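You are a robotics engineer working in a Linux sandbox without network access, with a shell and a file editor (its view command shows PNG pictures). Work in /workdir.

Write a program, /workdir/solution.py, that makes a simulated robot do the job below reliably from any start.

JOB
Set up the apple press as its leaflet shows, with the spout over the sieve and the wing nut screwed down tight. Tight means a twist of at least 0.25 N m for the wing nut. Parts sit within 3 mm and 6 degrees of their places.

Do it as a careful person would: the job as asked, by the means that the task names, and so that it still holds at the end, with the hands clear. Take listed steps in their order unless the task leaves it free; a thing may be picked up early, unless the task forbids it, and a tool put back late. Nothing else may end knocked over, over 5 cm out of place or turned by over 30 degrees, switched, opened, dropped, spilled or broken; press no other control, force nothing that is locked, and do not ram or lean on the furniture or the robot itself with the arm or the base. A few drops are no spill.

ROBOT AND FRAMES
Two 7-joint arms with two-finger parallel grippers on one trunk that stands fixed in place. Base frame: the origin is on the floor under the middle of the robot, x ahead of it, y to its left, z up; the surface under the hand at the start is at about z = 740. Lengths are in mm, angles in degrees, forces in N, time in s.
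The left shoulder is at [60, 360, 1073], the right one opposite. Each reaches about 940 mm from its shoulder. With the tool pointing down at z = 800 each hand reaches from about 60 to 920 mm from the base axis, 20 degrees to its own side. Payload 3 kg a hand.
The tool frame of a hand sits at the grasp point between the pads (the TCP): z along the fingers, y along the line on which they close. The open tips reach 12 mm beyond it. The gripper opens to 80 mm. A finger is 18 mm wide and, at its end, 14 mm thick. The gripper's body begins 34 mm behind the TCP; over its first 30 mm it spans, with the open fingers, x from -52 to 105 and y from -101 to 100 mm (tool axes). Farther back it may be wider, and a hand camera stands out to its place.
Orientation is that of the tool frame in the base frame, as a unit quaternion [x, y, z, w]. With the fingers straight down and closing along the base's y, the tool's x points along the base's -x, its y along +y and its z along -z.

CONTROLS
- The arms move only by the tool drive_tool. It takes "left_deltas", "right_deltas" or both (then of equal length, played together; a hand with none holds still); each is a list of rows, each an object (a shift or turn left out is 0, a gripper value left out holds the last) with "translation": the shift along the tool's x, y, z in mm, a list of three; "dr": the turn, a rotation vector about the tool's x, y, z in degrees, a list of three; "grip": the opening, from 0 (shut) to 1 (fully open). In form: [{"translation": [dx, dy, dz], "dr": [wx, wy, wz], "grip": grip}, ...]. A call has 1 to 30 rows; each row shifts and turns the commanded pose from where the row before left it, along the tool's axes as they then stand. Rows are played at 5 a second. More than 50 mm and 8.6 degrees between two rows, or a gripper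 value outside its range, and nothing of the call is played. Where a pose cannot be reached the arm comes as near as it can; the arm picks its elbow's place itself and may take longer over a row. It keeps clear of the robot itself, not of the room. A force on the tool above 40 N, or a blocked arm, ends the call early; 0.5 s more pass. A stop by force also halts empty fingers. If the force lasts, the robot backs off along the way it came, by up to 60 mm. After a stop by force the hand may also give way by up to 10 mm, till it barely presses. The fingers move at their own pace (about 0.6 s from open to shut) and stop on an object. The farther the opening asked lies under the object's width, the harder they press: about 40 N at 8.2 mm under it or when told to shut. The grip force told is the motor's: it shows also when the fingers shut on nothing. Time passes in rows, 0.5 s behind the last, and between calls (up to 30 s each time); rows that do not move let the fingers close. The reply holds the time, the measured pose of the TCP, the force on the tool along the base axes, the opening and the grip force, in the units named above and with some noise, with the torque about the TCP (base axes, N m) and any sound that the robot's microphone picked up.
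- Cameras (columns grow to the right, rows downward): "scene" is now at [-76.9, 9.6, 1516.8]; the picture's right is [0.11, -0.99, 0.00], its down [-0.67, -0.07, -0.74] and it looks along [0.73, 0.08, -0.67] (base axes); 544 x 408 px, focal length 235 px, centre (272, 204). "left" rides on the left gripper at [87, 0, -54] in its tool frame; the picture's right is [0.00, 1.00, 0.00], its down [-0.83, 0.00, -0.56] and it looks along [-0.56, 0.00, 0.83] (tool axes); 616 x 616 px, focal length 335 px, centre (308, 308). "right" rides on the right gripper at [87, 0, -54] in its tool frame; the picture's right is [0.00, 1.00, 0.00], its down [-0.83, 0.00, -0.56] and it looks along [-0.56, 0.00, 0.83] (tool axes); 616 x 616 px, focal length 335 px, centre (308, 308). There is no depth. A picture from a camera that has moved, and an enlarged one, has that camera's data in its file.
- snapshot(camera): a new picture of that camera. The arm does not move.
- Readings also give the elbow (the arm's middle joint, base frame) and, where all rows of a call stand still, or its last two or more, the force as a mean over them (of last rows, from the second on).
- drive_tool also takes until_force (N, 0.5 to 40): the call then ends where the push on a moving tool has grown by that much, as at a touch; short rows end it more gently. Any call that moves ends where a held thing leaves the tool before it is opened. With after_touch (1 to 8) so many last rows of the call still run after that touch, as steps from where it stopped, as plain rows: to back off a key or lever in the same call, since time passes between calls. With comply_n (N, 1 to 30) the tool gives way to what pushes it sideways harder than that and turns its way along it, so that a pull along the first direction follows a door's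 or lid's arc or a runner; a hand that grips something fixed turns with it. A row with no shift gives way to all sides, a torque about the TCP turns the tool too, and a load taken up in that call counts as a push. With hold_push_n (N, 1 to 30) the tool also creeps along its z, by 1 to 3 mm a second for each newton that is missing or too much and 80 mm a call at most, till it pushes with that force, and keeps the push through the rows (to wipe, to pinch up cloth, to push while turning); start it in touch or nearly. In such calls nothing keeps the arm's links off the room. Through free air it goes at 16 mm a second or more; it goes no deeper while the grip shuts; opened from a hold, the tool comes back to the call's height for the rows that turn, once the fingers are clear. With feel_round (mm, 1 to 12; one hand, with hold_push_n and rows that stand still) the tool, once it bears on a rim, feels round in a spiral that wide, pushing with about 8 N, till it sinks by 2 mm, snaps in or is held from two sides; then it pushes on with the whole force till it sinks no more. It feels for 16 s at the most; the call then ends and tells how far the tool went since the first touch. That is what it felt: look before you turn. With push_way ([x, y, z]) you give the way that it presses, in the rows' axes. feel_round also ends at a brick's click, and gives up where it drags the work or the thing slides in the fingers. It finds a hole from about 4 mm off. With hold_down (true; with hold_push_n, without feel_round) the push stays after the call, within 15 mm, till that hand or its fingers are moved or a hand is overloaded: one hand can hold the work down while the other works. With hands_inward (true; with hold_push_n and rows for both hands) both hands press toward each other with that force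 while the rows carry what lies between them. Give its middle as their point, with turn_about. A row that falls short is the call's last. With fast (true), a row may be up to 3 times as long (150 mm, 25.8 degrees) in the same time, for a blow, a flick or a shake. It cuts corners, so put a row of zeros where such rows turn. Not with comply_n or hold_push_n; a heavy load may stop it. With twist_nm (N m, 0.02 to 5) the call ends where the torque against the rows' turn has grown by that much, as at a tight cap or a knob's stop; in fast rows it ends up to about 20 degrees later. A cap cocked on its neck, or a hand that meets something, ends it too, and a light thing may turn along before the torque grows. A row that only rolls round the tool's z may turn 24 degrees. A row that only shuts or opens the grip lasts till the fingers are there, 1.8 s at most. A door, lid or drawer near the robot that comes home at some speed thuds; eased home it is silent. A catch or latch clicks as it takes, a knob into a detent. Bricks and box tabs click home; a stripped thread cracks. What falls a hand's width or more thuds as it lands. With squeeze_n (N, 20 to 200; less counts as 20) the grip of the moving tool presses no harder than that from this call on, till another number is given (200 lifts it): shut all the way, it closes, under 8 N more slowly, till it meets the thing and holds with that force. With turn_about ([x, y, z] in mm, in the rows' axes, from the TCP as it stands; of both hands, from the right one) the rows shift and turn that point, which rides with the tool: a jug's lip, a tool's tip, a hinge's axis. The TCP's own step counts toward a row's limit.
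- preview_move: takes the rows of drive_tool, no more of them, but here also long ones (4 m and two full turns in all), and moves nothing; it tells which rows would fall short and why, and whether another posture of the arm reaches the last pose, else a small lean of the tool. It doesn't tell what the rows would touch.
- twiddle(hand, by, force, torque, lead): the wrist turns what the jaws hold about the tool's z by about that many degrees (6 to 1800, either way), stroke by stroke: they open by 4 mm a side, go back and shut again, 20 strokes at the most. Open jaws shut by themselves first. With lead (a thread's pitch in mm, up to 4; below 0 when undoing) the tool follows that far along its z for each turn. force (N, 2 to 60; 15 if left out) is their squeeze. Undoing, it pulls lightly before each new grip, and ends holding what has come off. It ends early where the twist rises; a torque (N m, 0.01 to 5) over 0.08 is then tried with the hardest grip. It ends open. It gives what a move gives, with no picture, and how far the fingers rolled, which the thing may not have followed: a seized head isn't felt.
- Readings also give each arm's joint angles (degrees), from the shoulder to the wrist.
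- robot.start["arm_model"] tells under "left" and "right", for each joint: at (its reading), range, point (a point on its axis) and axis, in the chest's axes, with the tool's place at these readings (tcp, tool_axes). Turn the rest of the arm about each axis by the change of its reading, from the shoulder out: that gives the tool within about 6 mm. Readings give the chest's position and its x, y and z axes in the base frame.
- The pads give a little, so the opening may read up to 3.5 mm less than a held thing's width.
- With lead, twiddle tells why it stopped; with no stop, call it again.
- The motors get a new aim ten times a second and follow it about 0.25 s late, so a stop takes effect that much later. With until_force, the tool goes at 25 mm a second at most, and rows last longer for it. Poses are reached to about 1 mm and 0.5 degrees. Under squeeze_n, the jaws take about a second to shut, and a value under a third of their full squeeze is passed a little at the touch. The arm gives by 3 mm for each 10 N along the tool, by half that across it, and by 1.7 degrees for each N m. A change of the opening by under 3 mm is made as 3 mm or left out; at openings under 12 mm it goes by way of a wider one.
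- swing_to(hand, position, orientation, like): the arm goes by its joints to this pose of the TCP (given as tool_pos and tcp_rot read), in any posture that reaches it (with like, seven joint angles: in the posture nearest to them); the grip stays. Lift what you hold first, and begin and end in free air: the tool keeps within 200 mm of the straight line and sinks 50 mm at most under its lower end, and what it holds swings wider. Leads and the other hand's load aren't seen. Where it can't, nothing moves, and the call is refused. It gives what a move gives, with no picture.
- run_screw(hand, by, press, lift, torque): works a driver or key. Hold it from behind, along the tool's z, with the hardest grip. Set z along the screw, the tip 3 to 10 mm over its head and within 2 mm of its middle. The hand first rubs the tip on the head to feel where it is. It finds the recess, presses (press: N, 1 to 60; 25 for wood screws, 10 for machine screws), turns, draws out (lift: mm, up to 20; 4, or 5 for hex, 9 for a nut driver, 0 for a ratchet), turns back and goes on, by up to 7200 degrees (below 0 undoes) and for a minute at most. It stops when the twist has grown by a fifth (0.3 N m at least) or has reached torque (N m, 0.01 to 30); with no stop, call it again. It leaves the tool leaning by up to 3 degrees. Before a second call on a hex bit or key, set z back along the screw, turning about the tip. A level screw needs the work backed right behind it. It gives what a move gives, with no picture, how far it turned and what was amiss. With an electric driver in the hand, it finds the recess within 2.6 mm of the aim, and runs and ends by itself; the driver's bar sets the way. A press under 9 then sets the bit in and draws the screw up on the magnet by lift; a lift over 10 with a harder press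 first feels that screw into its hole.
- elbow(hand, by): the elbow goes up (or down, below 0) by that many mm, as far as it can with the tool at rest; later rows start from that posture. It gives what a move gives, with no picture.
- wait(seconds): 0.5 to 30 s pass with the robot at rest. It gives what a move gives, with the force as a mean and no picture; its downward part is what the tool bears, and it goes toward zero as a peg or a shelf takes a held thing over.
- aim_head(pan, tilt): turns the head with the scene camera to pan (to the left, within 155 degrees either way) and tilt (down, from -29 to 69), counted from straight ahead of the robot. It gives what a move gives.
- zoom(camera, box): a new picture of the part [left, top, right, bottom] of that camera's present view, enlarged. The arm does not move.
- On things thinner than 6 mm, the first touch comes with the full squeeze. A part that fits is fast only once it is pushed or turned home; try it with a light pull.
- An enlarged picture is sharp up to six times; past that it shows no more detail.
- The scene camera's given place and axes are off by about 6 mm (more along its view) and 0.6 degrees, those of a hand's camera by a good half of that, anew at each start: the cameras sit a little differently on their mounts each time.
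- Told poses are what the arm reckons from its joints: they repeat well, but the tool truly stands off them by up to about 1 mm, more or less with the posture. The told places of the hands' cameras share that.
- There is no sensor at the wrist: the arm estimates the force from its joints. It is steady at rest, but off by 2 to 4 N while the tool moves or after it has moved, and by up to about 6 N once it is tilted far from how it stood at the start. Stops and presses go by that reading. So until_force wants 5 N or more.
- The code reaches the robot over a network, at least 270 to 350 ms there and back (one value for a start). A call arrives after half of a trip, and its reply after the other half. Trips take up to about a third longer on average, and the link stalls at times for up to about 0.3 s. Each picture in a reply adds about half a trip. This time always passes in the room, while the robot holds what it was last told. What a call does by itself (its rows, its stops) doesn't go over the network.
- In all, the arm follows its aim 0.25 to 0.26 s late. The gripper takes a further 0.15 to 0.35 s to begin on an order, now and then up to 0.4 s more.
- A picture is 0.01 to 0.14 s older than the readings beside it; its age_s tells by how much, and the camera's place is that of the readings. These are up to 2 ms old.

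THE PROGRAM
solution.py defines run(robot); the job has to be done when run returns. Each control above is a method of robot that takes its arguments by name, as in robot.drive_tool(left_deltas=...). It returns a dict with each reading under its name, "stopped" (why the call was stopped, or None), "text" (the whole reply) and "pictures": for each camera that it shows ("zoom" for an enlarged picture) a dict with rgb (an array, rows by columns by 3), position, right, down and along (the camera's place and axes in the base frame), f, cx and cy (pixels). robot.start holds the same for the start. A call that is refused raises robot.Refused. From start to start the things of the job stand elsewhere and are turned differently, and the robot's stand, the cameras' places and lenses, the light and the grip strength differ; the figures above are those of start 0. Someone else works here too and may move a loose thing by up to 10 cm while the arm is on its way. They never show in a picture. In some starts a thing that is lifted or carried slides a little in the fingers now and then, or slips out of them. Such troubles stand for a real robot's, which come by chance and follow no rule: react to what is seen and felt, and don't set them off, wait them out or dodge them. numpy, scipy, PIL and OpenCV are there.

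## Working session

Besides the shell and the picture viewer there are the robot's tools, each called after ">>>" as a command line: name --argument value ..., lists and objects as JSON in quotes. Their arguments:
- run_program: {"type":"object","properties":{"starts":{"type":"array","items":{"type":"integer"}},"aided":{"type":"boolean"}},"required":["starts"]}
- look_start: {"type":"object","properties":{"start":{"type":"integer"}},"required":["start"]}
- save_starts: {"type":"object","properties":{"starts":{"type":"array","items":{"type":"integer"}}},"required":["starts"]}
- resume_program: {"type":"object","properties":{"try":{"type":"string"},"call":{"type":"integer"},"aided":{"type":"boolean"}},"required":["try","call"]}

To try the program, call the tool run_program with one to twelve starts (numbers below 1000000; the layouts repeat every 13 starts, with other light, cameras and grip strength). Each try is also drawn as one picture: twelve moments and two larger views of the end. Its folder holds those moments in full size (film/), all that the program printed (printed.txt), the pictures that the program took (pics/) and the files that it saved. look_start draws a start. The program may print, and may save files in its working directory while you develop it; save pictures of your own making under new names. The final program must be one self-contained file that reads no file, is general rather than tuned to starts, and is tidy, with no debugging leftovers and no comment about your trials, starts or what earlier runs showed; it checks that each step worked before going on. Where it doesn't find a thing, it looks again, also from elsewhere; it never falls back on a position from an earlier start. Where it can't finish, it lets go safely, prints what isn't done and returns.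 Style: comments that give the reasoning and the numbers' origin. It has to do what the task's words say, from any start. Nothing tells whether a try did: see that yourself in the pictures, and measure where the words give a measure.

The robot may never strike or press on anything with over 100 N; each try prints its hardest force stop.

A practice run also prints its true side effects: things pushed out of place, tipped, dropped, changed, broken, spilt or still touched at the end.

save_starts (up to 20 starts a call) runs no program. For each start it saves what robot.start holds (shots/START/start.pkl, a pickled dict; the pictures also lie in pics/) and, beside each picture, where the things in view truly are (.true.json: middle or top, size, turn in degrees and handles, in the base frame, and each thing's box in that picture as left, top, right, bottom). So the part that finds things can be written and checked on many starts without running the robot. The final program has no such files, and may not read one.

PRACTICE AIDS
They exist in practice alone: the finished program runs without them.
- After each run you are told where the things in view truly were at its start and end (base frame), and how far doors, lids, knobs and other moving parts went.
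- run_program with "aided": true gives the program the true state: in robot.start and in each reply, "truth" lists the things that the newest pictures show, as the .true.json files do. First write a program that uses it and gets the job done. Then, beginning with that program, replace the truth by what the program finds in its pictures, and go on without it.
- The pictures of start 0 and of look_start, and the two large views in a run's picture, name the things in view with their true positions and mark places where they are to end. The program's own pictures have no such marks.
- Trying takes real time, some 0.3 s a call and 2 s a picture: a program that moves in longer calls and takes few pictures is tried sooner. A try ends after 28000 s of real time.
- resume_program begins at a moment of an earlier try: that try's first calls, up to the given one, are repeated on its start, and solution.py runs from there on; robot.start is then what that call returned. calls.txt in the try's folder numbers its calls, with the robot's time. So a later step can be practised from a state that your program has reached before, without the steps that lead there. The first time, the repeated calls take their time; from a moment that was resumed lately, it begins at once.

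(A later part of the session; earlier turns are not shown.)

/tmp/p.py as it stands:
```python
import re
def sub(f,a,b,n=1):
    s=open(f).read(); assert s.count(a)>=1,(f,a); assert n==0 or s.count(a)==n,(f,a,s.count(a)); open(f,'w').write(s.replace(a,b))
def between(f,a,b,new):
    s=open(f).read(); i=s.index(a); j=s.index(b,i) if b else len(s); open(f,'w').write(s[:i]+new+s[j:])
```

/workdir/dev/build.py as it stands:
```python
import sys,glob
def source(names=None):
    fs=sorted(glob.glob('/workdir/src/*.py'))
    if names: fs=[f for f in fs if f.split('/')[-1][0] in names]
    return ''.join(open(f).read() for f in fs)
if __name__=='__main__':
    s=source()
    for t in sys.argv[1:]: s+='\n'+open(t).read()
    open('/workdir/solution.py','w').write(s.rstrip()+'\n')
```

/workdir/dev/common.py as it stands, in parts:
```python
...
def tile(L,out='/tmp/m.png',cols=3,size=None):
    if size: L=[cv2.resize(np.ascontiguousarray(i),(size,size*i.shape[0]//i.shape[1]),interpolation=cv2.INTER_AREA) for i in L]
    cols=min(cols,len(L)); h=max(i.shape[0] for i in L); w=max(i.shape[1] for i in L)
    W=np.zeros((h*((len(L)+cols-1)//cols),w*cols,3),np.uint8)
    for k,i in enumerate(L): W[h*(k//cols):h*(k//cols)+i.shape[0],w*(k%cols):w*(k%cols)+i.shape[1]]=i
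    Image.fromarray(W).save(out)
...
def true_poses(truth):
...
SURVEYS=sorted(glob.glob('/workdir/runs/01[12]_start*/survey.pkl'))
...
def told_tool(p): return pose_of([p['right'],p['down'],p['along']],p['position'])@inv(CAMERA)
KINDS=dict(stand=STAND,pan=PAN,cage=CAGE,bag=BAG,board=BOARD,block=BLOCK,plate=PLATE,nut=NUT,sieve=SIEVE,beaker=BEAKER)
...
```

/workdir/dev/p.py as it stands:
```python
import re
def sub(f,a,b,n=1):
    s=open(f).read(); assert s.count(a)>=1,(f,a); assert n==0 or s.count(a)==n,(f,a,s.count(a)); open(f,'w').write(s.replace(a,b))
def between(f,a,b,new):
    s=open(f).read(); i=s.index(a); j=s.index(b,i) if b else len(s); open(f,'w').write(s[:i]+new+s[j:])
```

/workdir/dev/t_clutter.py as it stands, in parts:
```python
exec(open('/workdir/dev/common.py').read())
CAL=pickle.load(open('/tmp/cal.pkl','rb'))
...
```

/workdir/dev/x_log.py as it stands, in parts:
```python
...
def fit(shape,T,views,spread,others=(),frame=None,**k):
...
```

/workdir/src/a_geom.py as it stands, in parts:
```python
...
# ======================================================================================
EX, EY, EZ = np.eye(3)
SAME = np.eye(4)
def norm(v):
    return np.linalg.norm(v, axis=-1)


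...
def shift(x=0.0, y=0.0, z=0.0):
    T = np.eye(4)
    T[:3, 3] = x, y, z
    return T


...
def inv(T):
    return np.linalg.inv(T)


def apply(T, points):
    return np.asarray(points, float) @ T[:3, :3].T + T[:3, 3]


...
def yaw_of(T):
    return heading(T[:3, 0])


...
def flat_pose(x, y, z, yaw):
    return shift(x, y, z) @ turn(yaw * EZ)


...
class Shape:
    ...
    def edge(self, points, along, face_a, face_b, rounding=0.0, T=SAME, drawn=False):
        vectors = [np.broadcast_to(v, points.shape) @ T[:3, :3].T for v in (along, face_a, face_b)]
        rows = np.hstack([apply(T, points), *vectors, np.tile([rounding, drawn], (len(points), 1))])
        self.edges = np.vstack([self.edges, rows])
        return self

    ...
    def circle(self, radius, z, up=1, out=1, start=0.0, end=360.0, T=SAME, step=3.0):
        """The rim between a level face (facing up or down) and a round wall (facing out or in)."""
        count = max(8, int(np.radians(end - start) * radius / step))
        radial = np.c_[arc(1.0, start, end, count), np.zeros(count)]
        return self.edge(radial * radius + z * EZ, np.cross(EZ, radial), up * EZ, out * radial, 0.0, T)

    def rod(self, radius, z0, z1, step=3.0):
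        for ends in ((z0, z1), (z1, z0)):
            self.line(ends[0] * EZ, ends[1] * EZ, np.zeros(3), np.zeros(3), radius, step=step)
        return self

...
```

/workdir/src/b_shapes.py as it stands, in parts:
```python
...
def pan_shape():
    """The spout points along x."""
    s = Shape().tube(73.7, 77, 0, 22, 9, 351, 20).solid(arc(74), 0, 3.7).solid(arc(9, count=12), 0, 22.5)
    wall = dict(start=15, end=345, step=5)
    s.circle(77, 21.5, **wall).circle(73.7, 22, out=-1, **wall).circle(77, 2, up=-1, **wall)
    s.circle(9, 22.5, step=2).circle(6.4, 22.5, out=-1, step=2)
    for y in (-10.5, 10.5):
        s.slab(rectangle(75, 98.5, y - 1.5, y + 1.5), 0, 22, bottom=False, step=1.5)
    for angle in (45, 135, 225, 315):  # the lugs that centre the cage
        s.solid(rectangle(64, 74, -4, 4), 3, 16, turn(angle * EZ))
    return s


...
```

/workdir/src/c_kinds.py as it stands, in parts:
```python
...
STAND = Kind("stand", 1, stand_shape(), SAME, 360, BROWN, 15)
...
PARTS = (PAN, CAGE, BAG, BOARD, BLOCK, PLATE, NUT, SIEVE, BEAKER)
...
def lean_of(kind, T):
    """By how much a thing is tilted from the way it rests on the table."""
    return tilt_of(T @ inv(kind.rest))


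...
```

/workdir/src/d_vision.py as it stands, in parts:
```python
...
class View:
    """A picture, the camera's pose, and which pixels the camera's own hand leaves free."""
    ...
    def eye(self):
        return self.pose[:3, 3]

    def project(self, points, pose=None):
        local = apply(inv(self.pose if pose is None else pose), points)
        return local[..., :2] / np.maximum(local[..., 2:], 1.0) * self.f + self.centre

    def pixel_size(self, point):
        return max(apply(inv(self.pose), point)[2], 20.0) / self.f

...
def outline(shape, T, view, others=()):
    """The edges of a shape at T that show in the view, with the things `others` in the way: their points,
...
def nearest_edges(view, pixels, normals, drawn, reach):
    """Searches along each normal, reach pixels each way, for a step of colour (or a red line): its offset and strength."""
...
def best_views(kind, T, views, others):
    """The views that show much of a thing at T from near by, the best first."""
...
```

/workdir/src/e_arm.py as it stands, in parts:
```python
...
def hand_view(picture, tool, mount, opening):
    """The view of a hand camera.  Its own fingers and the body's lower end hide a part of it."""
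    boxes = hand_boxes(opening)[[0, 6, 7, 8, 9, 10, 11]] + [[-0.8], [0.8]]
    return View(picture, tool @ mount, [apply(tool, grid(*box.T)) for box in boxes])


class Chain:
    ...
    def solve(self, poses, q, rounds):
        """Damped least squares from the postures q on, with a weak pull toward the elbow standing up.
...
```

```bash
cd /workdir; python3 dev/lg.py 022_start3 246 262 2 | cut -c1-190; python3 dev/lg.py 022_start3 297 314 1 | cut -c1-190; python3 dev/lg.py 022_start3 388 395 3 | cut -c1-220; cd runs/022_start3/fits; ls | grep -E "^0(25|30|31).*jpg" | tr '\n' ' '; cat /workdir/dev/mont.py
```

```text
# 022_start3
246 !! fallen block 0 (array([ 800.95,-428.17,750.09]),0) 0.94 3s
246 !! find_at block True (array([ 800.95,-428.17,750.09]),0)
246 !! verdict block False [ 549.1 225.4 -207. ] -79.2 0.2
246 == take block right g22 cost=0.5 from [ 800.93 -428.2 740.09] yaw -169 to [571.8 119.4 947.11] yaw -90 cpu=127
 247 t=661 r n=26 p=[773.5,-433.1,846.0] F=[-0.2,-0.6,0.0] o=28.9
 err [-1.2 0.3 -1. 0.4 0.1 0.2]
 248 fit block share=1.00 d=[-0.06 0.05 -0.01 -0. 0. -0.07] at=[ 800.87 -428.15 740.09] yaw=-168.8 tilt=0.2
 249 t=666 r n=3 u p=[775.0,-432.7,761.2] F=[0.0,-1.2,0.0] o=28.9
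 err [ 0.4 0.6 0.2 -0.1 0.2 -0.2]
 250 t=667 r n=1 u p=[774.2,-433.7,757.0] F=[0.3,-0.5,-0.5] o=28.9
 err [-0.4 -0.4 -0. -0.1 -0.1 0.1]
 251 t=668 r n=1 p=[774.2,-433.6,756.8] F=[0.2,-0.5,-0.4] o=19.2
 252 fit block share=0.96 d=[-0.12 -0.25 0.13 0.07 0.2 0.1 ] at=[ 801.49 -428.07 739.86] yaw=-168.9 tilt=0.4
 252 fit block share=0.96 d=[-0.12 -0.25 0.13 0.07 0.2 0.1 ] at=[ 801.49 -428.07 739.86] yaw=-168.9 tilt=0.4
 253 t=671 r n=1 {'until_force': 14.0} p=[774.0,-434.4,787.2] F=[0.2,-0.9,0.1] o=19.2
 err [-0.2 -0.8 0.4 -0. 0.1 0. ]
253 == put [571.8 119.4 947.11] -89.6
 254 t=676 r n=21 p=[572.2,92.7,1052.4] F=[1.1,-1.4,0.6] o=19.2
 err [ 0.2 0.8 0.6 0.2 -0. -0.2]
 255 fit block share=0.48 d=[ 1.85 -0.38 -1.16 0.02 0.4 0.1 ] at=[ 572.58 118.09 1036.41] yaw=-90.0 tilt=0.3
 255 fit block share=0.19 d=[-2.55 -0.02 -3.33 0.01 0.34 -0.05] at=[ 572.23 120.77 1023.39] yaw=-89.8 tilt=15.2
 256 t=681 r n=4 u p=[571.4,93.5,970.9] F=[1.6,-1.2,-0.6] o=19.2
 err [-0.3 -0.4 -0. -0.2 -0.1 0.1]
 257 fit block share=0.27 d=[ 0.42 0.03 -0.29 0.01 0.13 -0.3 ] at=[571.92 118.31 955.08] yaw=-89.2 tilt=0.4
 257 fit block share=0.83 d=[ 6.49 -0.18 -5.17 -0.26 2.38 2.39] at=[572.26 112.25 941.37] yaw=-91.5 tilt=17.7
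 258 t=683 r n=4 p=[571.9,91.8,978.0] F=[1.9,0.3,0.4] o=19.2
 err [ 0.1 -0.7 0.5 -0. -0.1 -0.2]
 259 t=685 r n=1 u p=[571.7,92.9,967.1] F=[2.2,-0.9,3.0] o=19.2
 err [-0.1 0.4 0.1 0.4 -0. 0.4]
 260 t=686 r n=2 p=[571.7,92.9,966.3] F=[1.8,-0.6,1.3] o=29.4
 261 t=690 r n=2 u p=[572.0,93.3,1054.6] F=[0.9,-2.0,0.4] o=29.4
 err [ 0.3 0.4 0.3 0. -0.2 -0. ]
 262 fit block share=0.99 d=[-1.55 2.67 0.15 -0.17 0.11 3.03] at=[570.25 122.07 947.26] yaw=-86.6 tilt=0.2
262 !! verdict block False [-2.7 -1.5 0.2] 3.0 0.2
262 TROUBLE advance a block does not seem to be in its place
262 == recover
262 == search block
# 022_start3
 297 fit block share=0.99 d=[ 0.28 -0.78 0.71 0.01 0. 0.23] at=[571.01 118.49 947.9 ] yaw=90.5 tilt=0.0
 verdict block True [0.8 0.3 0.7] 0.2 0.0
297 == take block right g28 cost=0.5 from [673.18 -85.78 739.99] yaw -113 to [617.8 119.71 947.11] yaw -90 cpu=134
 300 fit block share=0.98 d=[-0.01 -0.08 -0.01 -0. 0. 0.34] at=[673.17 -85.87 739.99] yaw=-112.6 tilt=0.0
 304 fit block share=0.96 d=[-0.41 0.04 0.25 -0.01 -0.01 0.07] at=[673.34 -85.63 739.88] yaw=-112.6 tilt=0.1
 304 fit block share=0.96 d=[-0.41 0.04 0.25 -0.01 -0.01 0.07] at=[673.34 -85.63 739.88] yaw=-112.6 tilt=0.1
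305 == put [617.8 119.71 947.11] -89.6
 307 fit block share=0.18 d=[ 1.26 0.04 0.27 0.1 1.83 -0.28] at=[ 617.95 118.07 1034.79] yaw=-89.3 tilt=1.7
 307 fit block share=0.95 d=[ 2.39 0.1 -2.5 -0.05 2.92 -0.11] at=[ 617.92 122.71 1020.01] yaw=-89.5 tilt=17.8
 309 fit block share=0.97 d=[ 0.73 0.01 -0.42 0.01 0.06 -0.01] at=[617.81 118.57 954.42] yaw=-89.7 tilt=0.3
 309 fit block share=0.98 d=[ 2.34 0.01 -2.02 0.08 -0.4 -0.6 ] at=[617.89 103.88 946.63] yaw=-89.3 tilt=11.7
 314 fit block share=0.91 d=[ 0.02 -7.17 -0.32 -0.83 -0.81 0.52] at=[617.82 112.55 946.79] yaw=-89.1 tilt=1.2
314 !! verdict block False [ 7. -0.2 -0.3] 0.5 1.2
314 TROUBLE advance a block does not seem to be in its place
314 == recover
314 == search block
# 022_start3
 388 t=984 l n=2 p=[568.8,99.0,1024.4] F=[-0.9,-0.5,2.7] M=[-0.34,-0.27,-0.08] o=37.0 g=0.0 q7=12.4
 389 t=986 l n=2 u p=[579.6,62.5,1028.1] F=[-1.0,-0.3,2.5] M=[-0.31,-0.25,-0.24] o=37.0 g=0.1 q7=2.2
 err [-4. 11. -1. -0.3 -0. 0.1]
 390 fit nut share=0.85 d=[ 1.28 0.67 -0.51 0.36 0.32 1.12] at=[595.01 120.06 996.48] yaw=31.4 tilt=0.5
 verdict wing nut True [-1.4 -0.5 -0.5] -148.9 0.5
390 == screw
 391 t=988 l n=16 p=[578.0,63.3,1103.0] F=[-1.3,-0.1,2.5] M=[-0.33,-0.05,-0.25] o=37.0 g=0.1 q7=-9.3
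 err [ 128. -336.7 -7. 80.3 26.3 -1.9]
391 TROUBLE screw the left hand fell short
391 == recover
391 == screw
 392 t=993 l n=14 p=[449.1,400.6,1110.0] F=[-0.3,0.3,0.6] M=[-0.18,0.09,-0.03] o=37.0 g=0.0 q7=-38.2
 err [-0.9 0.6 0. 0. 0.1 -0.3]
 393 t=995 elbow l n=0 {'hand': 'left','by': 70.92376582101156} p=[449.8,400.1,1110.3] F=[-0.1,-0.4,0.0] M=[-0.06,0.08,-0.15] o=37.0 g=0.0 q7=-15.3
 394 t=999 r n=17 p=[595.3,118.9,1059.0] F=[1.4,-0.1,0.3] M=[0.04,-0.01,0.13] o=42.9 g=0.0 q7=18.5
 err [ 0.5 -0.7 0. -0.2 0.2 -0.3]
 395 t=1001 r n=8 p=[595.5,118.8,1058.1] F=[0.7,-0.2,0.0] M=[0.02,-0.09,-0.02] o=42.9 g=0.1 q7=-153.2
0252_block.jpg 0252_blockb.jpg 0255_block.jpg 0255_blockb.jpg 0257_block.jpg 0257_blockb.jpg 0300_block.jpg 0304_block.jpg 0304_blockb.jpg 0307_block.jpg 0307_blockb.jpg 0309_block.jpg 0309_blockb.jpg 0314_block.jpg import sys
from PIL import Image, ImageDraw
def mont(files,out,cols=3,size=None,rot=0):
    ims=[Image.open(f).convert('RGB').rotate(rot) for f in files]
    if size: ims=[i.resize((size,int(size*i.height/i.width)),Image.LANCZOS) for i in ims]
    w=max(i.width for i in ims);h=max(i.height for i in ims)
    W=Image.new('RGB',(w*min(cols,len(ims)),h*((len(ims)+cols-1)//cols)))
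    for k,i in enumerate(ims):
        ImageDraw.Draw(i).text((3,3),files[k].split('/')[-1],fill=(255,255,0))
        W.paste(i,(w*(k%cols),h*(k//cols)))
    W.save(out)
if __name__=='__main__':
    cols,size,rot=map(int,sys.argv[1:4])
    mont(sys.argv[4:],'/tmp/m.png',cols,size or None,rot)
```

```bash
cd /workdir/runs/022_start3/fits; python3 /workdir/dev/mont.py 4 460 0 0252_block.jpg 0255_block.jpg 0257_block.jpg 0257_blockb.jpg 0307_block.jpg 0307_blockb.jpg 0309_block.jpg 0309_blockb.jpg
```

```text
(no output)
```

View /tmp/m.png

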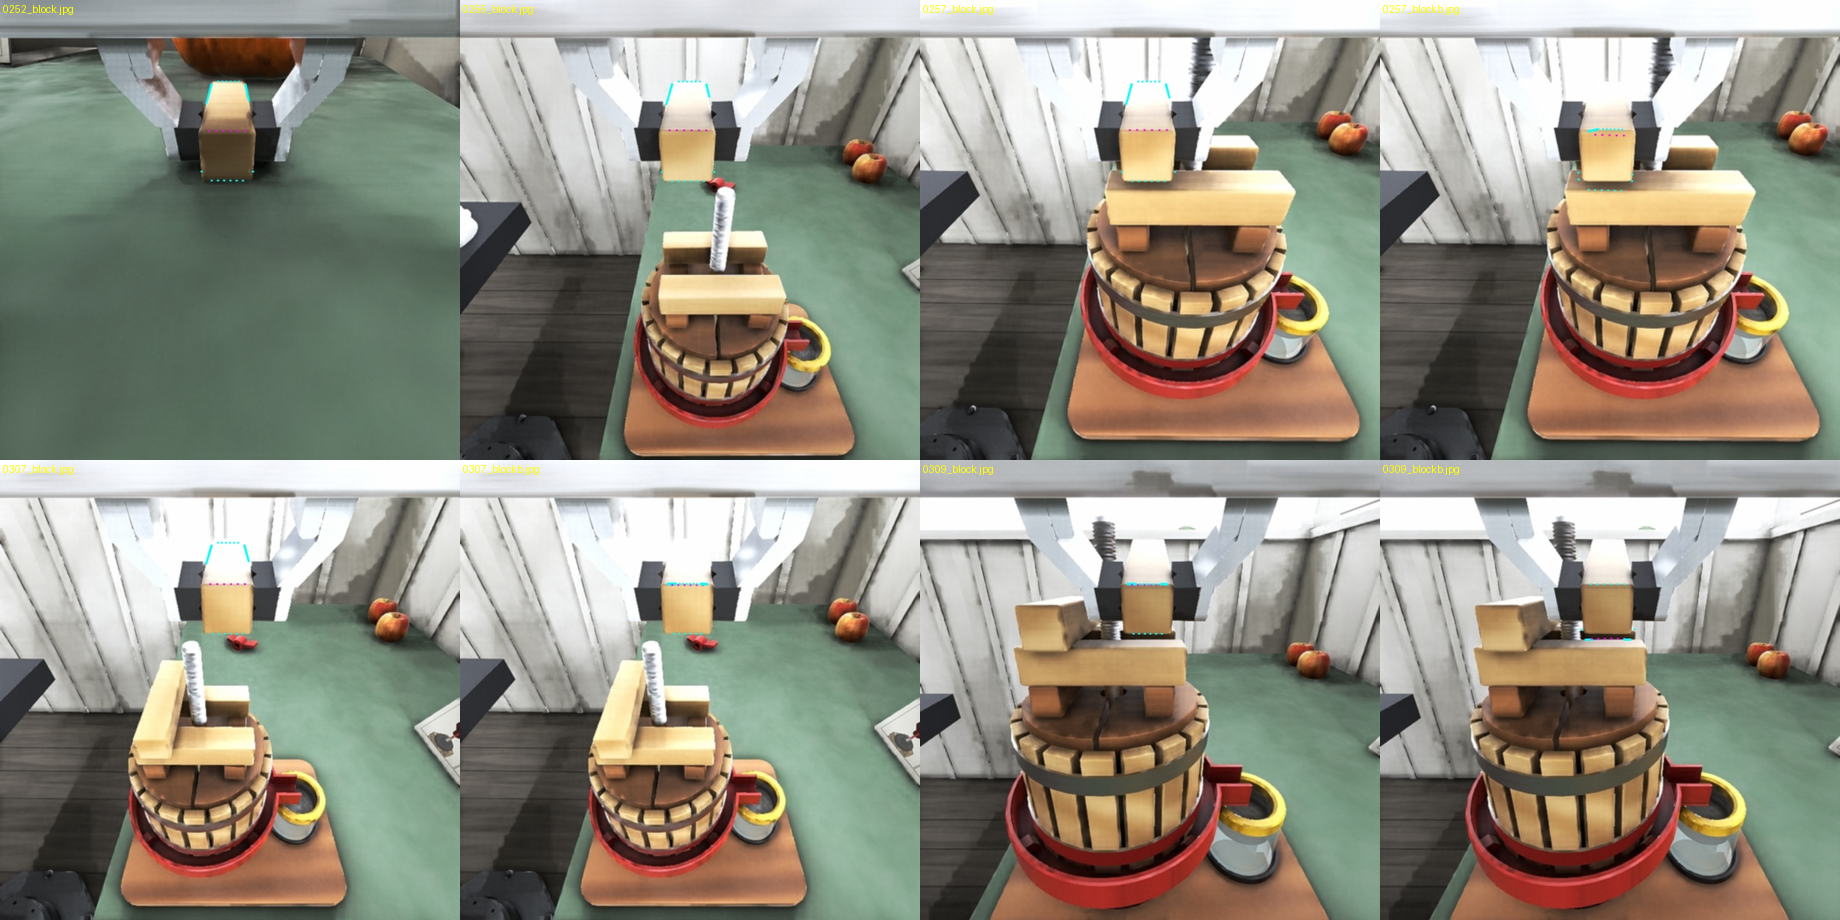

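```bash
cd /workdir/runs/022_start0; ls pics | sed -n '1,3p;40,44p' | tr '\n' ' '; ls fits | grep pan.*jpg | tr '\n' ' '; python3 - <<'E'
import pickle
t=pickle.load(open('fits/0141_truth.pkl','rb')) if __import__('os').path.exists('fits/0141_truth.pkl') else None
import glob
t=pickle.load(open(sorted(glob.glob('fits/022*_truth.pkl'))[0],'rb'))
for e in t[:4]: print(e)
E
cd fits; python3 /workdir/dev/mont.py 3 616 0 $(ls *pan.jpg | sed -n '3p;4p;7p') $(ls *pan.jpg | tail -4 | sed -n '1p;3p;4p')
```

```text
000_left.json 000_left.png 000_right.json 059_left.png 061_left.json 061_left.png 064_left.json 064_left.png 0044_pan.jpg 0044_panb.jpg 0138_pan.jpg 0142_pan.jpg 0142_panb.jpg 0145_pan.jpg 0145_panb.jpg 0149_pan.jpg 0160_pan.jpg 0164_pan.jpg 0164_panb.jpg 0168_pan.jpg 0168_panb.jpg 0172_pan.jpg 0183_pan.jpg 0187_pan.jpg 0187_panb.jpg 0190_pan.jpg 0190_panb.jpg 0194_pan.jpg 0205_pan.jpg 0209_pan.jpg 0209_panb.jpg 0212_pan.jpg 0212_panb.jpg 0216_pan.jpg 0218_pan.jpg 0222_pan.jpg 0222_panb.jpg 0225_pan.jpg 0225_panb.jpg 0227_pan.jpg 0227_panb.jpg 0232_pan.jpg {'name': 'press stand', 'centre': [657.0, 27.0, 873.0], 'size': [170.0, 240.0, 266.0], 'yaw': -89.0, 'tilt': 0, 'foot_top_z': [740.0, 1006.0]}
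{'name': 'juice beaker', 'centre': [584.0, 25.0, 783.0], 'size': [56.0, 56.0, 50.0], 'yaw': 141.0, 'tilt': 0, 'foot_top_z': [758.0, 808.0]}
{'name': 'juice sieve', 'centre': [585.0, 26.0, 803.0], 'size': [58.0, 58.0, 27.0], 'yaw': -70.0, 'tilt': 0, 'foot_top_z': [790.0, 817.0]}
{'name': 'drip pan', 'centre': [656.0, 293.0, 751.0], 'size': [154.0, 175.0, 22.0], 'yaw': 90.0, 'tilt': 0, 'foot_top_z': [740.0, 762.0]}
```

View /tmp/m.png

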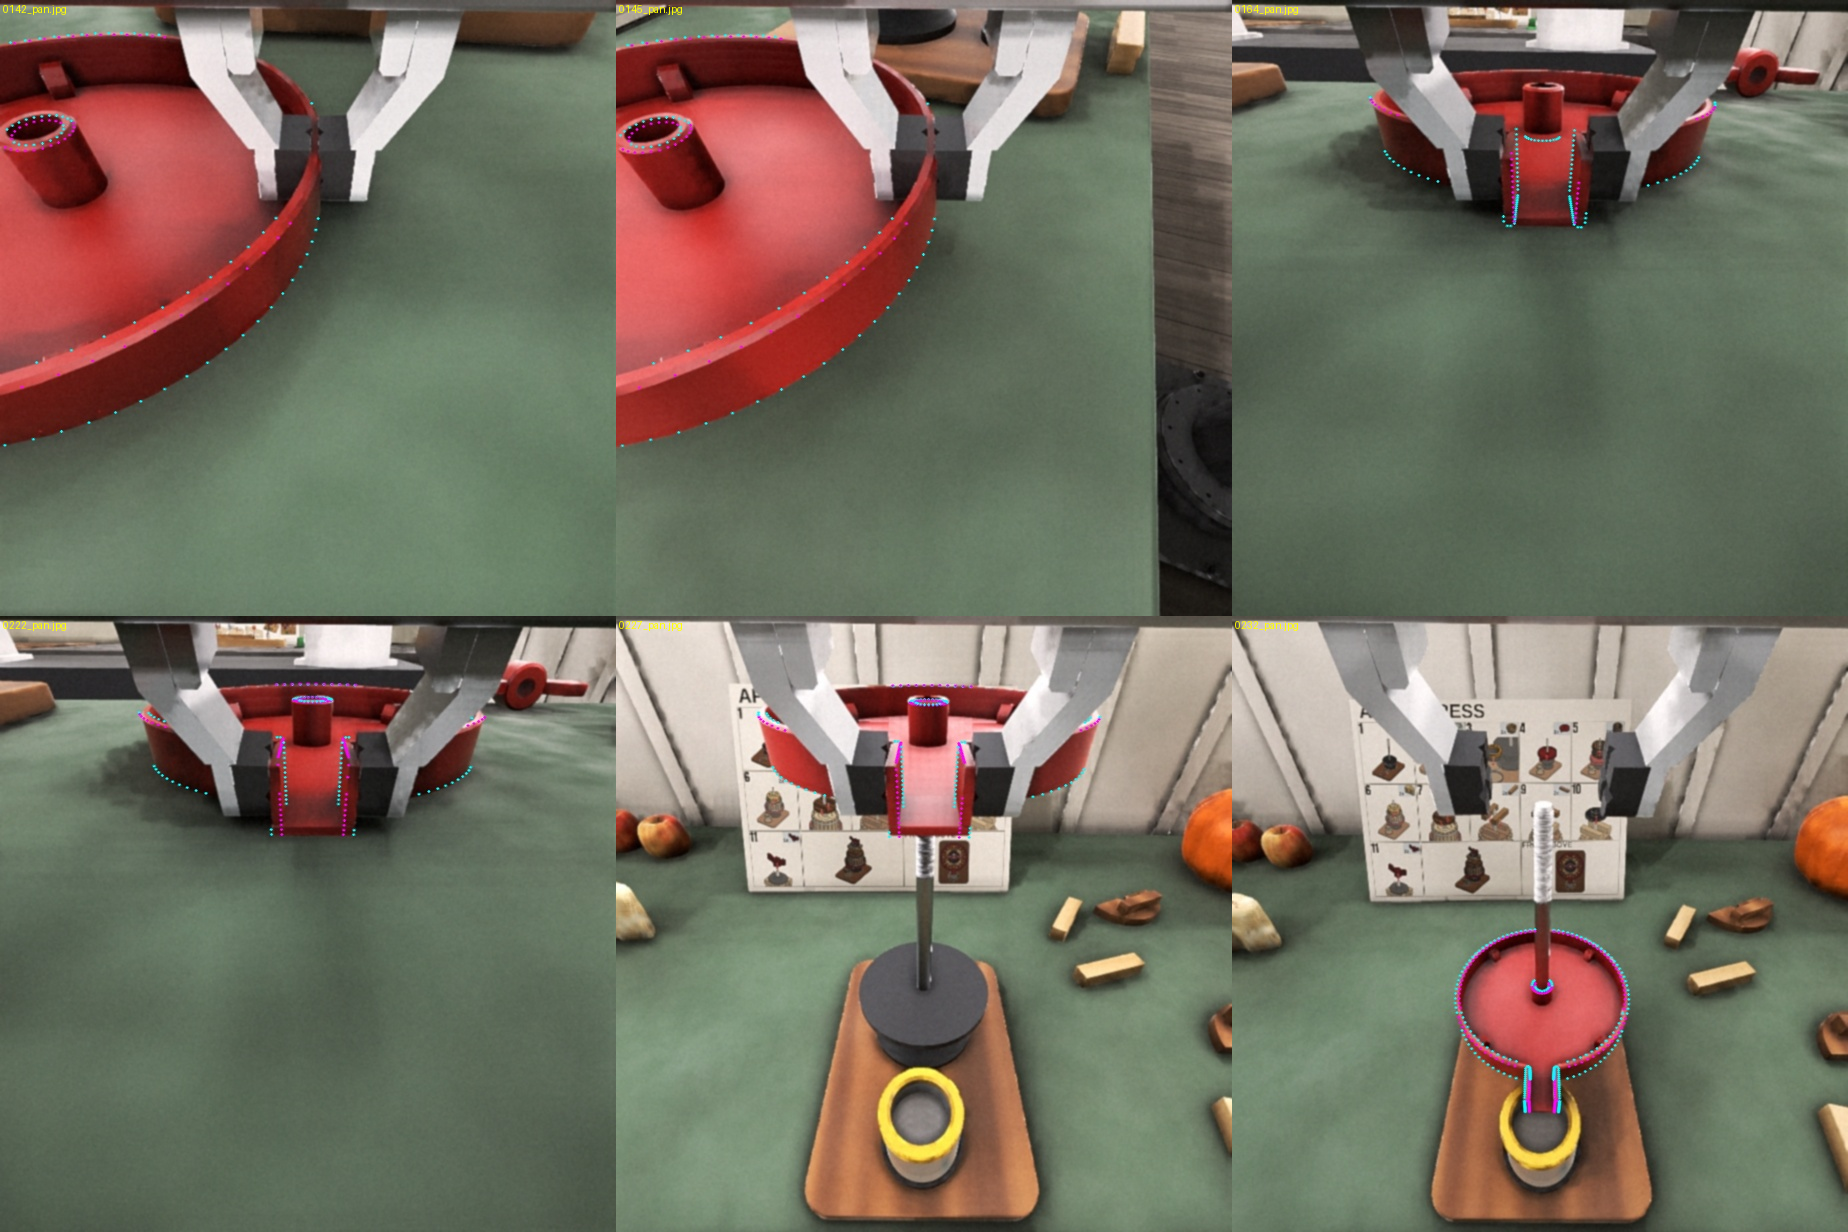

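```bash
cd /workdir; cat > dev/edges.py <<'E'
# per edge group: how often it is found, and its offsets along its two face normals.  edges.py kind
import sys; sys.path.insert(0,'/workdir/dev')
import build
_src=build.source()
build.source=lambda names=None:_src.replace("        self.edges = np.vstack([self.edges, rows])\n","        self.edges = np.vstack([self.edges, rows]); GROUP.update({r.tobytes():(id(self),len(GROUP)) for r in rows})\n").replace("EX, EY, EZ = np.eye(3)","EX, EY, EZ = np.eye(3); GROUP={}")
exec(open('/workdir/dev/common.py').read())
ALLK={k.name:k for k in (STAND,)+PARTS}
def load_fit(f):
    d=pickle.load(open(f,'rb')); run=f.split('/fits')[0]
    pf=glob.glob(f"{run}/pics/{d['pic']:03d}_*.png")
    rgb=np.array(Image.open(pf[0]).convert('RGB'))
    v=View(dict(rgb=rgb,f=d['f'],cx=d['centre'][0]+.5,cy=d['centre'][1]+.5),d['pose']); v.free&=np.unpackbits(d['free'])[:v.free.size].reshape(v.free.shape); v.raw=rgb
    return d,v,[(ALLK[n].shape,P) for n,P in d['others']]
def samples(name):
    kind=KINDS[name]; out=[]
    for f in sorted(glob.glob(f'/workdir/runs/02*/fits/*_{name}.pkl')):
        d=pickle.load(open(f,'rb'))
        if d['share']>0.45 and abs((d['X']@inv(kind.rest))[2,3]-740)<1.2 and lean_of(kind,d['X'])<2 and d['pic']:
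            d,v,o=load_fit(f); X=d['X']@inv(kind.rest); out.append(([v],flat_pose(X[0,3],X[1,3],740,yaw_of(X))@kind.rest,o))
    out=out[::1+len(out)//60]
    CAL=pickle.load(open('/workdir/dev/cal.pkl','rb'))
    for f in SURVEYS[::2]:
        truth,log,start=pickle.load(open(f,'rb')); tp=true_poses(truth)
        views=[hand_view(e['pic'],shift(*CAL[f,e['side']][2])@told_tool(e['pic']),CAL[f,e['side']][0],80) for e in log if e['tag'] in('survey','stand')]
        T=[T for n,T in tp if n==name][0]; o=[(KINDS[n].shape,P) for n,P in tp if P is not T and norm(P[:2,3]-T[:2,3])<250]
        out.append((best_views(kind,T,views,o)[:4],T,o))
    return out
if __name__=='__main__':
    name=sys.argv[1]; kind=KINDS[name]; sh=kind.shape; S=samples(name); E0=sh.edges.copy()
    gid=np.array([GROUP[r.tobytes()][1] for r in E0]); gs=sorted(set(gid)); R={g:[] for g in gs}; shares=[]
    for views,T,o in S:
        sh.edges=E0; T,share=fit(sh,T,views,(2,2,.05,.01,.01,2 if kind.period else .01),o); shares.append(share)
        for v in views:
            for g in gs:
                sh.edges=E0[gid==g]; P,n,w,dr=outline(sh,T,v,o)
                if not len(P): continue
                E=sh.edges[cKDTree(apply(T,sh.edges[:,:3])).query(P)[1]]
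                size=v.pixel_size(P.mean(0)); px=v.project(P); off,st=nearest_edges(v,px,n,dr,np.full(len(P),max(2,2.0/size)))
                J=np.stack([((v.project(P+E[:,k:k+3]@T[:3,:3].T*.1)-px)*n).sum(1)*10*size for k in(6,9)],1)
                R[g].append(np.c_[off*size,st,J,w,np.full(len(P),size)])
    print(len(S),'samples; shares',np.percentile(shares,[0,10,50,90]).round(2))
    for g in gs:
        if not R[g]: continue
        r=np.vstack(R[g]); E=E0[gid==g]; ok=r[:,1]>.03; w=ok/(r[:,5]+.3)**2; x=np.zeros(2)
        for _ in range(8):
            ww=w/(1+((r[:,0]-r[:,2:4]@x)/.4)**2); x=np.linalg.solve(r[:,2:4].T@(r[:,2:4]*ww[:,None])+np.eye(2)*.01*ww.sum()+1e-9*np.eye(2),r[:,2:4].T@(r[:,0]*ww))
        hit=lambda x,m:(ok&(np.abs(r[:,0]-r[:,2:4]@x)<np.maximum(.5,.6*r[:,5])))[m].mean() if m.any() else np.nan
        print(f"{str(E[0,:3].round(1)):22s} r{norm(E[0,:2]):5.1f} a{E[0,6:9].round(0).astype(int)} b{E[0,9:12].round(1)} wt{r[:,4].sum()/len(S):5.1f} hit out {hit(0*x,r[:,4]==1):.2f}>{hit(x,r[:,4]==1):.2f} in {hit(0*x,r[:,4]<1):.2f}>{hit(x,r[:,4]<1):.2f} st{np.median(r[:,1]):.2f} da {x[0]:5.2f} db {x[1]:5.2f}")
E
cat > /tmp/e.py <<'E'
import sys; sys.path.insert(0,'/workdir/dev')
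from p import *
B='/workdir/src/b_shapes.py'
sub(B,"    s.circle(9, 22.5, step=2).circle(6.4, 22.5, out=-1, step=2)\n","    s.circle(73.7, 3.7, up=-1, out=1, **wall).circle(9, 3.7, up=-1, step=2).rod(9, 5, 21, step=2)\n    s.circle(9, 22.5, step=2).circle(6.4, 22.5, out=-1, step=2)\n")
sub(B,"s.circle(73.7, 3.7, up=-1, out=1, **wall).circle(9, 3.7, up=-1, step=2)","s.circle(73.7, 3.7, up=-1, out=-1, **wall).circle(9, 3.7, up=-1, step=2)")
E
python3 /tmp/e.py; OMP_NUM_THREADS=1 python3 dev/edges.py pan
```

```text
Traceback (most recent call last):
  File "/workdir/dev/edges.py", line 29, in <module>
    name=sys.argv[1]; kind=KINDS[name]; sh=kind.shape; S=samples(name); E0=sh.edges.copy()
                                                         ~~~~~~~^^^^^^
  File "/workdir/dev/edges.py", line 19, in samples
    d,v,o=load_fit(f); X=d['X']@inv(kind.rest); out.append(([v],flat_pose(X[0,3],X[1,3],740,yaw_of(X))@kind.rest,o))
          ~~~~~~~~^^^
  File "/workdir/dev/edges.py", line 11, in load_fit
    rgb=np.array(Image.open(pf[0]).convert('RGB'))
                            ~~^^^
IndexError: list index out of range
```

```bash
cd /workdir; for r in runs/021_start5 runs/022_start0 runs/022_start3; do ls $r/pics | grep png | wc -l; grep -c -E "snapshot|zoom" $r/log.txt; ls $r/pics | grep png | tail -3 | tr '\n' ' '; done; du -sh runs; df -h /workdir | tail -1
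```

```text
121
118
459_left.png 465_left.png 471_left.png 171
168
599_left.png 605_left.png 611_left.png 142
139
508_right.png 514_right.png 520_right.png 1.5G	runs
/dev/vda        252G  3.0G   79G   4% /
```

```bash
cd /workdir; cat > /tmp/e.py <<'E'
import sys; sys.path.insert(0,'/workdir/dev')
from p import *
sub('/workdir/dev/edges.py','''    pf=glob.glob(f"{run}/pics/{d['pic']:03d}_*.png")
''','''    calls=[int(l.split()[0]) for l in open(run+'/log.txt') if ' snapshot ' in l or ' zoom ' in l]
    pf=sorted((p for p in glob.glob(run+'/pics/*.png') if '/000_' not in p),key=lambda p:int(p.split('/')[-1].split('_')[0]))[calls.index(d['pic']):]
''')
E
python3 /tmp/e.py; OMP_NUM_THREADS=1 python3 dev/edges.py pan
```

```text
24 samples; shares [0.45 0.52 0.63 0.68]
[74.4 19.9 21.5]       r 77.0 a[0 0 1] b[1.  0.3 0. ] wt109.2 hit out 0.41>0.69 in 0.52>0.55 st0.36 da -1.21 db -0.27
[71.2 19.1 22. ]       r 73.7 a[0 0 1] b[-1.  -0.3  0. ] wt 82.6 hit out 0.72>0.77 in 0.40>0.58 st0.35 da -0.42 db  0.25
[74.4 19.9  2. ]       r 77.0 a[ 0  0 -1] b[1.  0.3 0. ] wt 53.9 hit out 0.59>0.60 in nan>nan st0.29 da  0.42 db -0.41
[71.2 19.1  3.7]       r 73.7 a[ 0  0 -1] b[-1.  -0.3  0. ] wt 66.1 hit out 0.56>0.73 in nan>nan st0.26 da  0.35 db  0.24
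[9.  0.  3.7]          r  9.0 a[ 0  0 -1] b[1. 0. 0.] wt 24.1 hit out 0.72>0.83 in nan>nan st0.34 da  0.06 db  0.36
[0.  0.  6.8]          r  0.0 a[0 0 0] b[0. 0. 0.] wt 14.5 hit out 0.55>0.55 in nan>nan st0.22 da  0.00 db  0.00
[ 0.   0.  19.2]       r  0.0 a[0 0 0] b[0. 0. 0.] wt 14.6 hit out 0.49>0.49 in nan>nan st0.21 da  0.00 db  0.00
[ 9.   0.  22.5]       r  9.0 a[0 0 1] b[1. 0. 0.] wt 37.8 hit out 0.65>0.64 in 0.53>0.52 st0.26 da -0.02 db -0.02
[ 6.4  0.  22.5]       r  6.4 a[0 0 1] b[-1.  0.  0.] wt 25.3 hit out 0.70>0.78 in 0.70>0.75 st0.48 da  0.17 db  0.15
[ 76.5 -12.   22. ]    r 77.4 a[0 0 1] b[ 0. -1.  0.] wt 19.1 hit out 0.80>0.82 in 0.14>0.34 st0.37 da -0.96 db  0.06
[ 75.  -12.    1.5]    r 76.0 a[-1  0  0] b[ 0. -1.  0.] wt  5.8 hit out 0.41>0.41 in 0.09>0.27 st0.08 da  0.34 db -0.35
[ 98.5 -11.   22. ]    r 99.1 a[0 0 1] b[1. 0. 0.] wt  2.4 hit out 0.23>0.55 in 0.11>0.56 st0.23 da -1.42 db -0.08
[ 98.5 -12.    1.5]    r 99.2 a[ 0 -1  0] b[1. 0. 0.] wt 16.3 hit out 0.81>0.81 in 0.29>0.33 st0.32 da -0.27 db  0.12
[97. -9. 22.]          r 97.4 a[0 0 1] b[0. 1. 0.] wt 16.6 hit out 0.77>0.77 in 0.56>0.61 st0.31 da -0.15 db  0.05
[98.5 -9.   1.5]       r 98.9 a[1 0 0] b[0. 1. 0.] wt 11.8 hit out 0.69>0.68 in 0.50>0.53 st0.30 da  0.06 db  0.03
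[ 75. -10.  22.]       r 75.7 a[0 0 1] b[-1.  0.  0.] wt  2.6 hit out 0.46>0.46 in 0.43>0.40 st0.11 da  0.35 db  0.08
[75.  -9.   1.5]       r 75.5 a[0 1 0] b[-1.  0.  0.] wt 19.9 hit out 0.53>0.69 in 0.48>0.48 st0.22 da  0.13 db  0.96
[76.5  9.  22. ]       r 77.0 a[0 0 1] b[ 0. -1.  0.] wt 16.5 hit out 0.75>0.76 in 0.54>0.60 st0.32 da -0.55 db  0.08
[75.   9.   1.5]       r 75.5 a[-1  0  0] b[ 0. -1.  0.] wt 16.0 hit out 0.57>0.60 in 0.40>0.39 st0.19 da  0.43 db -0.05
[98.5 10.  22. ]       r 99.0 a[0 0 1] b[1. 0. 0.] wt  2.4 hit out 0.17>0.50 in 0.31>0.72 st0.23 da -1.20 db  0.06
[98.5  9.   1.5]       r 98.9 a[ 0 -1  0] b[1. 0. 0.] wt 15.7 hit out 0.64>0.64 in 0.70>0.72 st0.28 da  0.05 db  0.13
[97. 12. 22.]          r 97.8 a[0 0 1] b[0. 1. 0.] wt 18.6 hit out 0.86>0.85 in 0.53>0.58 st0.37 da -0.52 db -0.04
[98.5 12.   1.5]       r 99.2 a[1 0 0] b[0. 1. 0.] wt 12.7 hit out 0.78>0.88 in 0.24>0.17 st0.31 da -0.22 db -0.29
[75. 11. 22.]          r 75.8 a[0 0 1] b[-1.  0.  0.] wt  2.6 hit out 0.43>0.48 in 0.33>0.38 st0.11 da  0.34 db -0.09
[75.  12.   1.5]       r 76.0 a[0 1 0] b[-1.  0.  0.] wt  9.8 hit out 0.28>0.29 in 0.62>0.62 st0.09 da  0.19 db -0.03
```

```bash
cd /workdir; cat > /tmp/t.py <<'E'
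__name__='x'; exec(open('/workdir/dev/edges.py').read())
L=[]
for f,box in (('022_start0/fits/0142_pan',(150,90,370,310)),('022_start0/fits/0222_pan',(200,50,420,270)),('022_start0/fits/0218_pan',None),('022_start0/fits/0138_pan',None)):
    d,v,o=load_fit(f'/workdir/runs/{f}.pkl'); im=v.raw[::-1,::-1]
    if box is None:
        c=615-v.project(apply(d['X'],(60,0,10))); box=(int(c[0])-110,int(c[1])-110,int(c[0])+110,int(c[1])+110)
    L.append(np.array(Image.fromarray(np.ascontiguousarray(im)).crop(box).resize((770,770),Image.BICUBIC)))
tile(L,cols=2)
E
python3 /tmp/t.py
```

```text
(no output)
```

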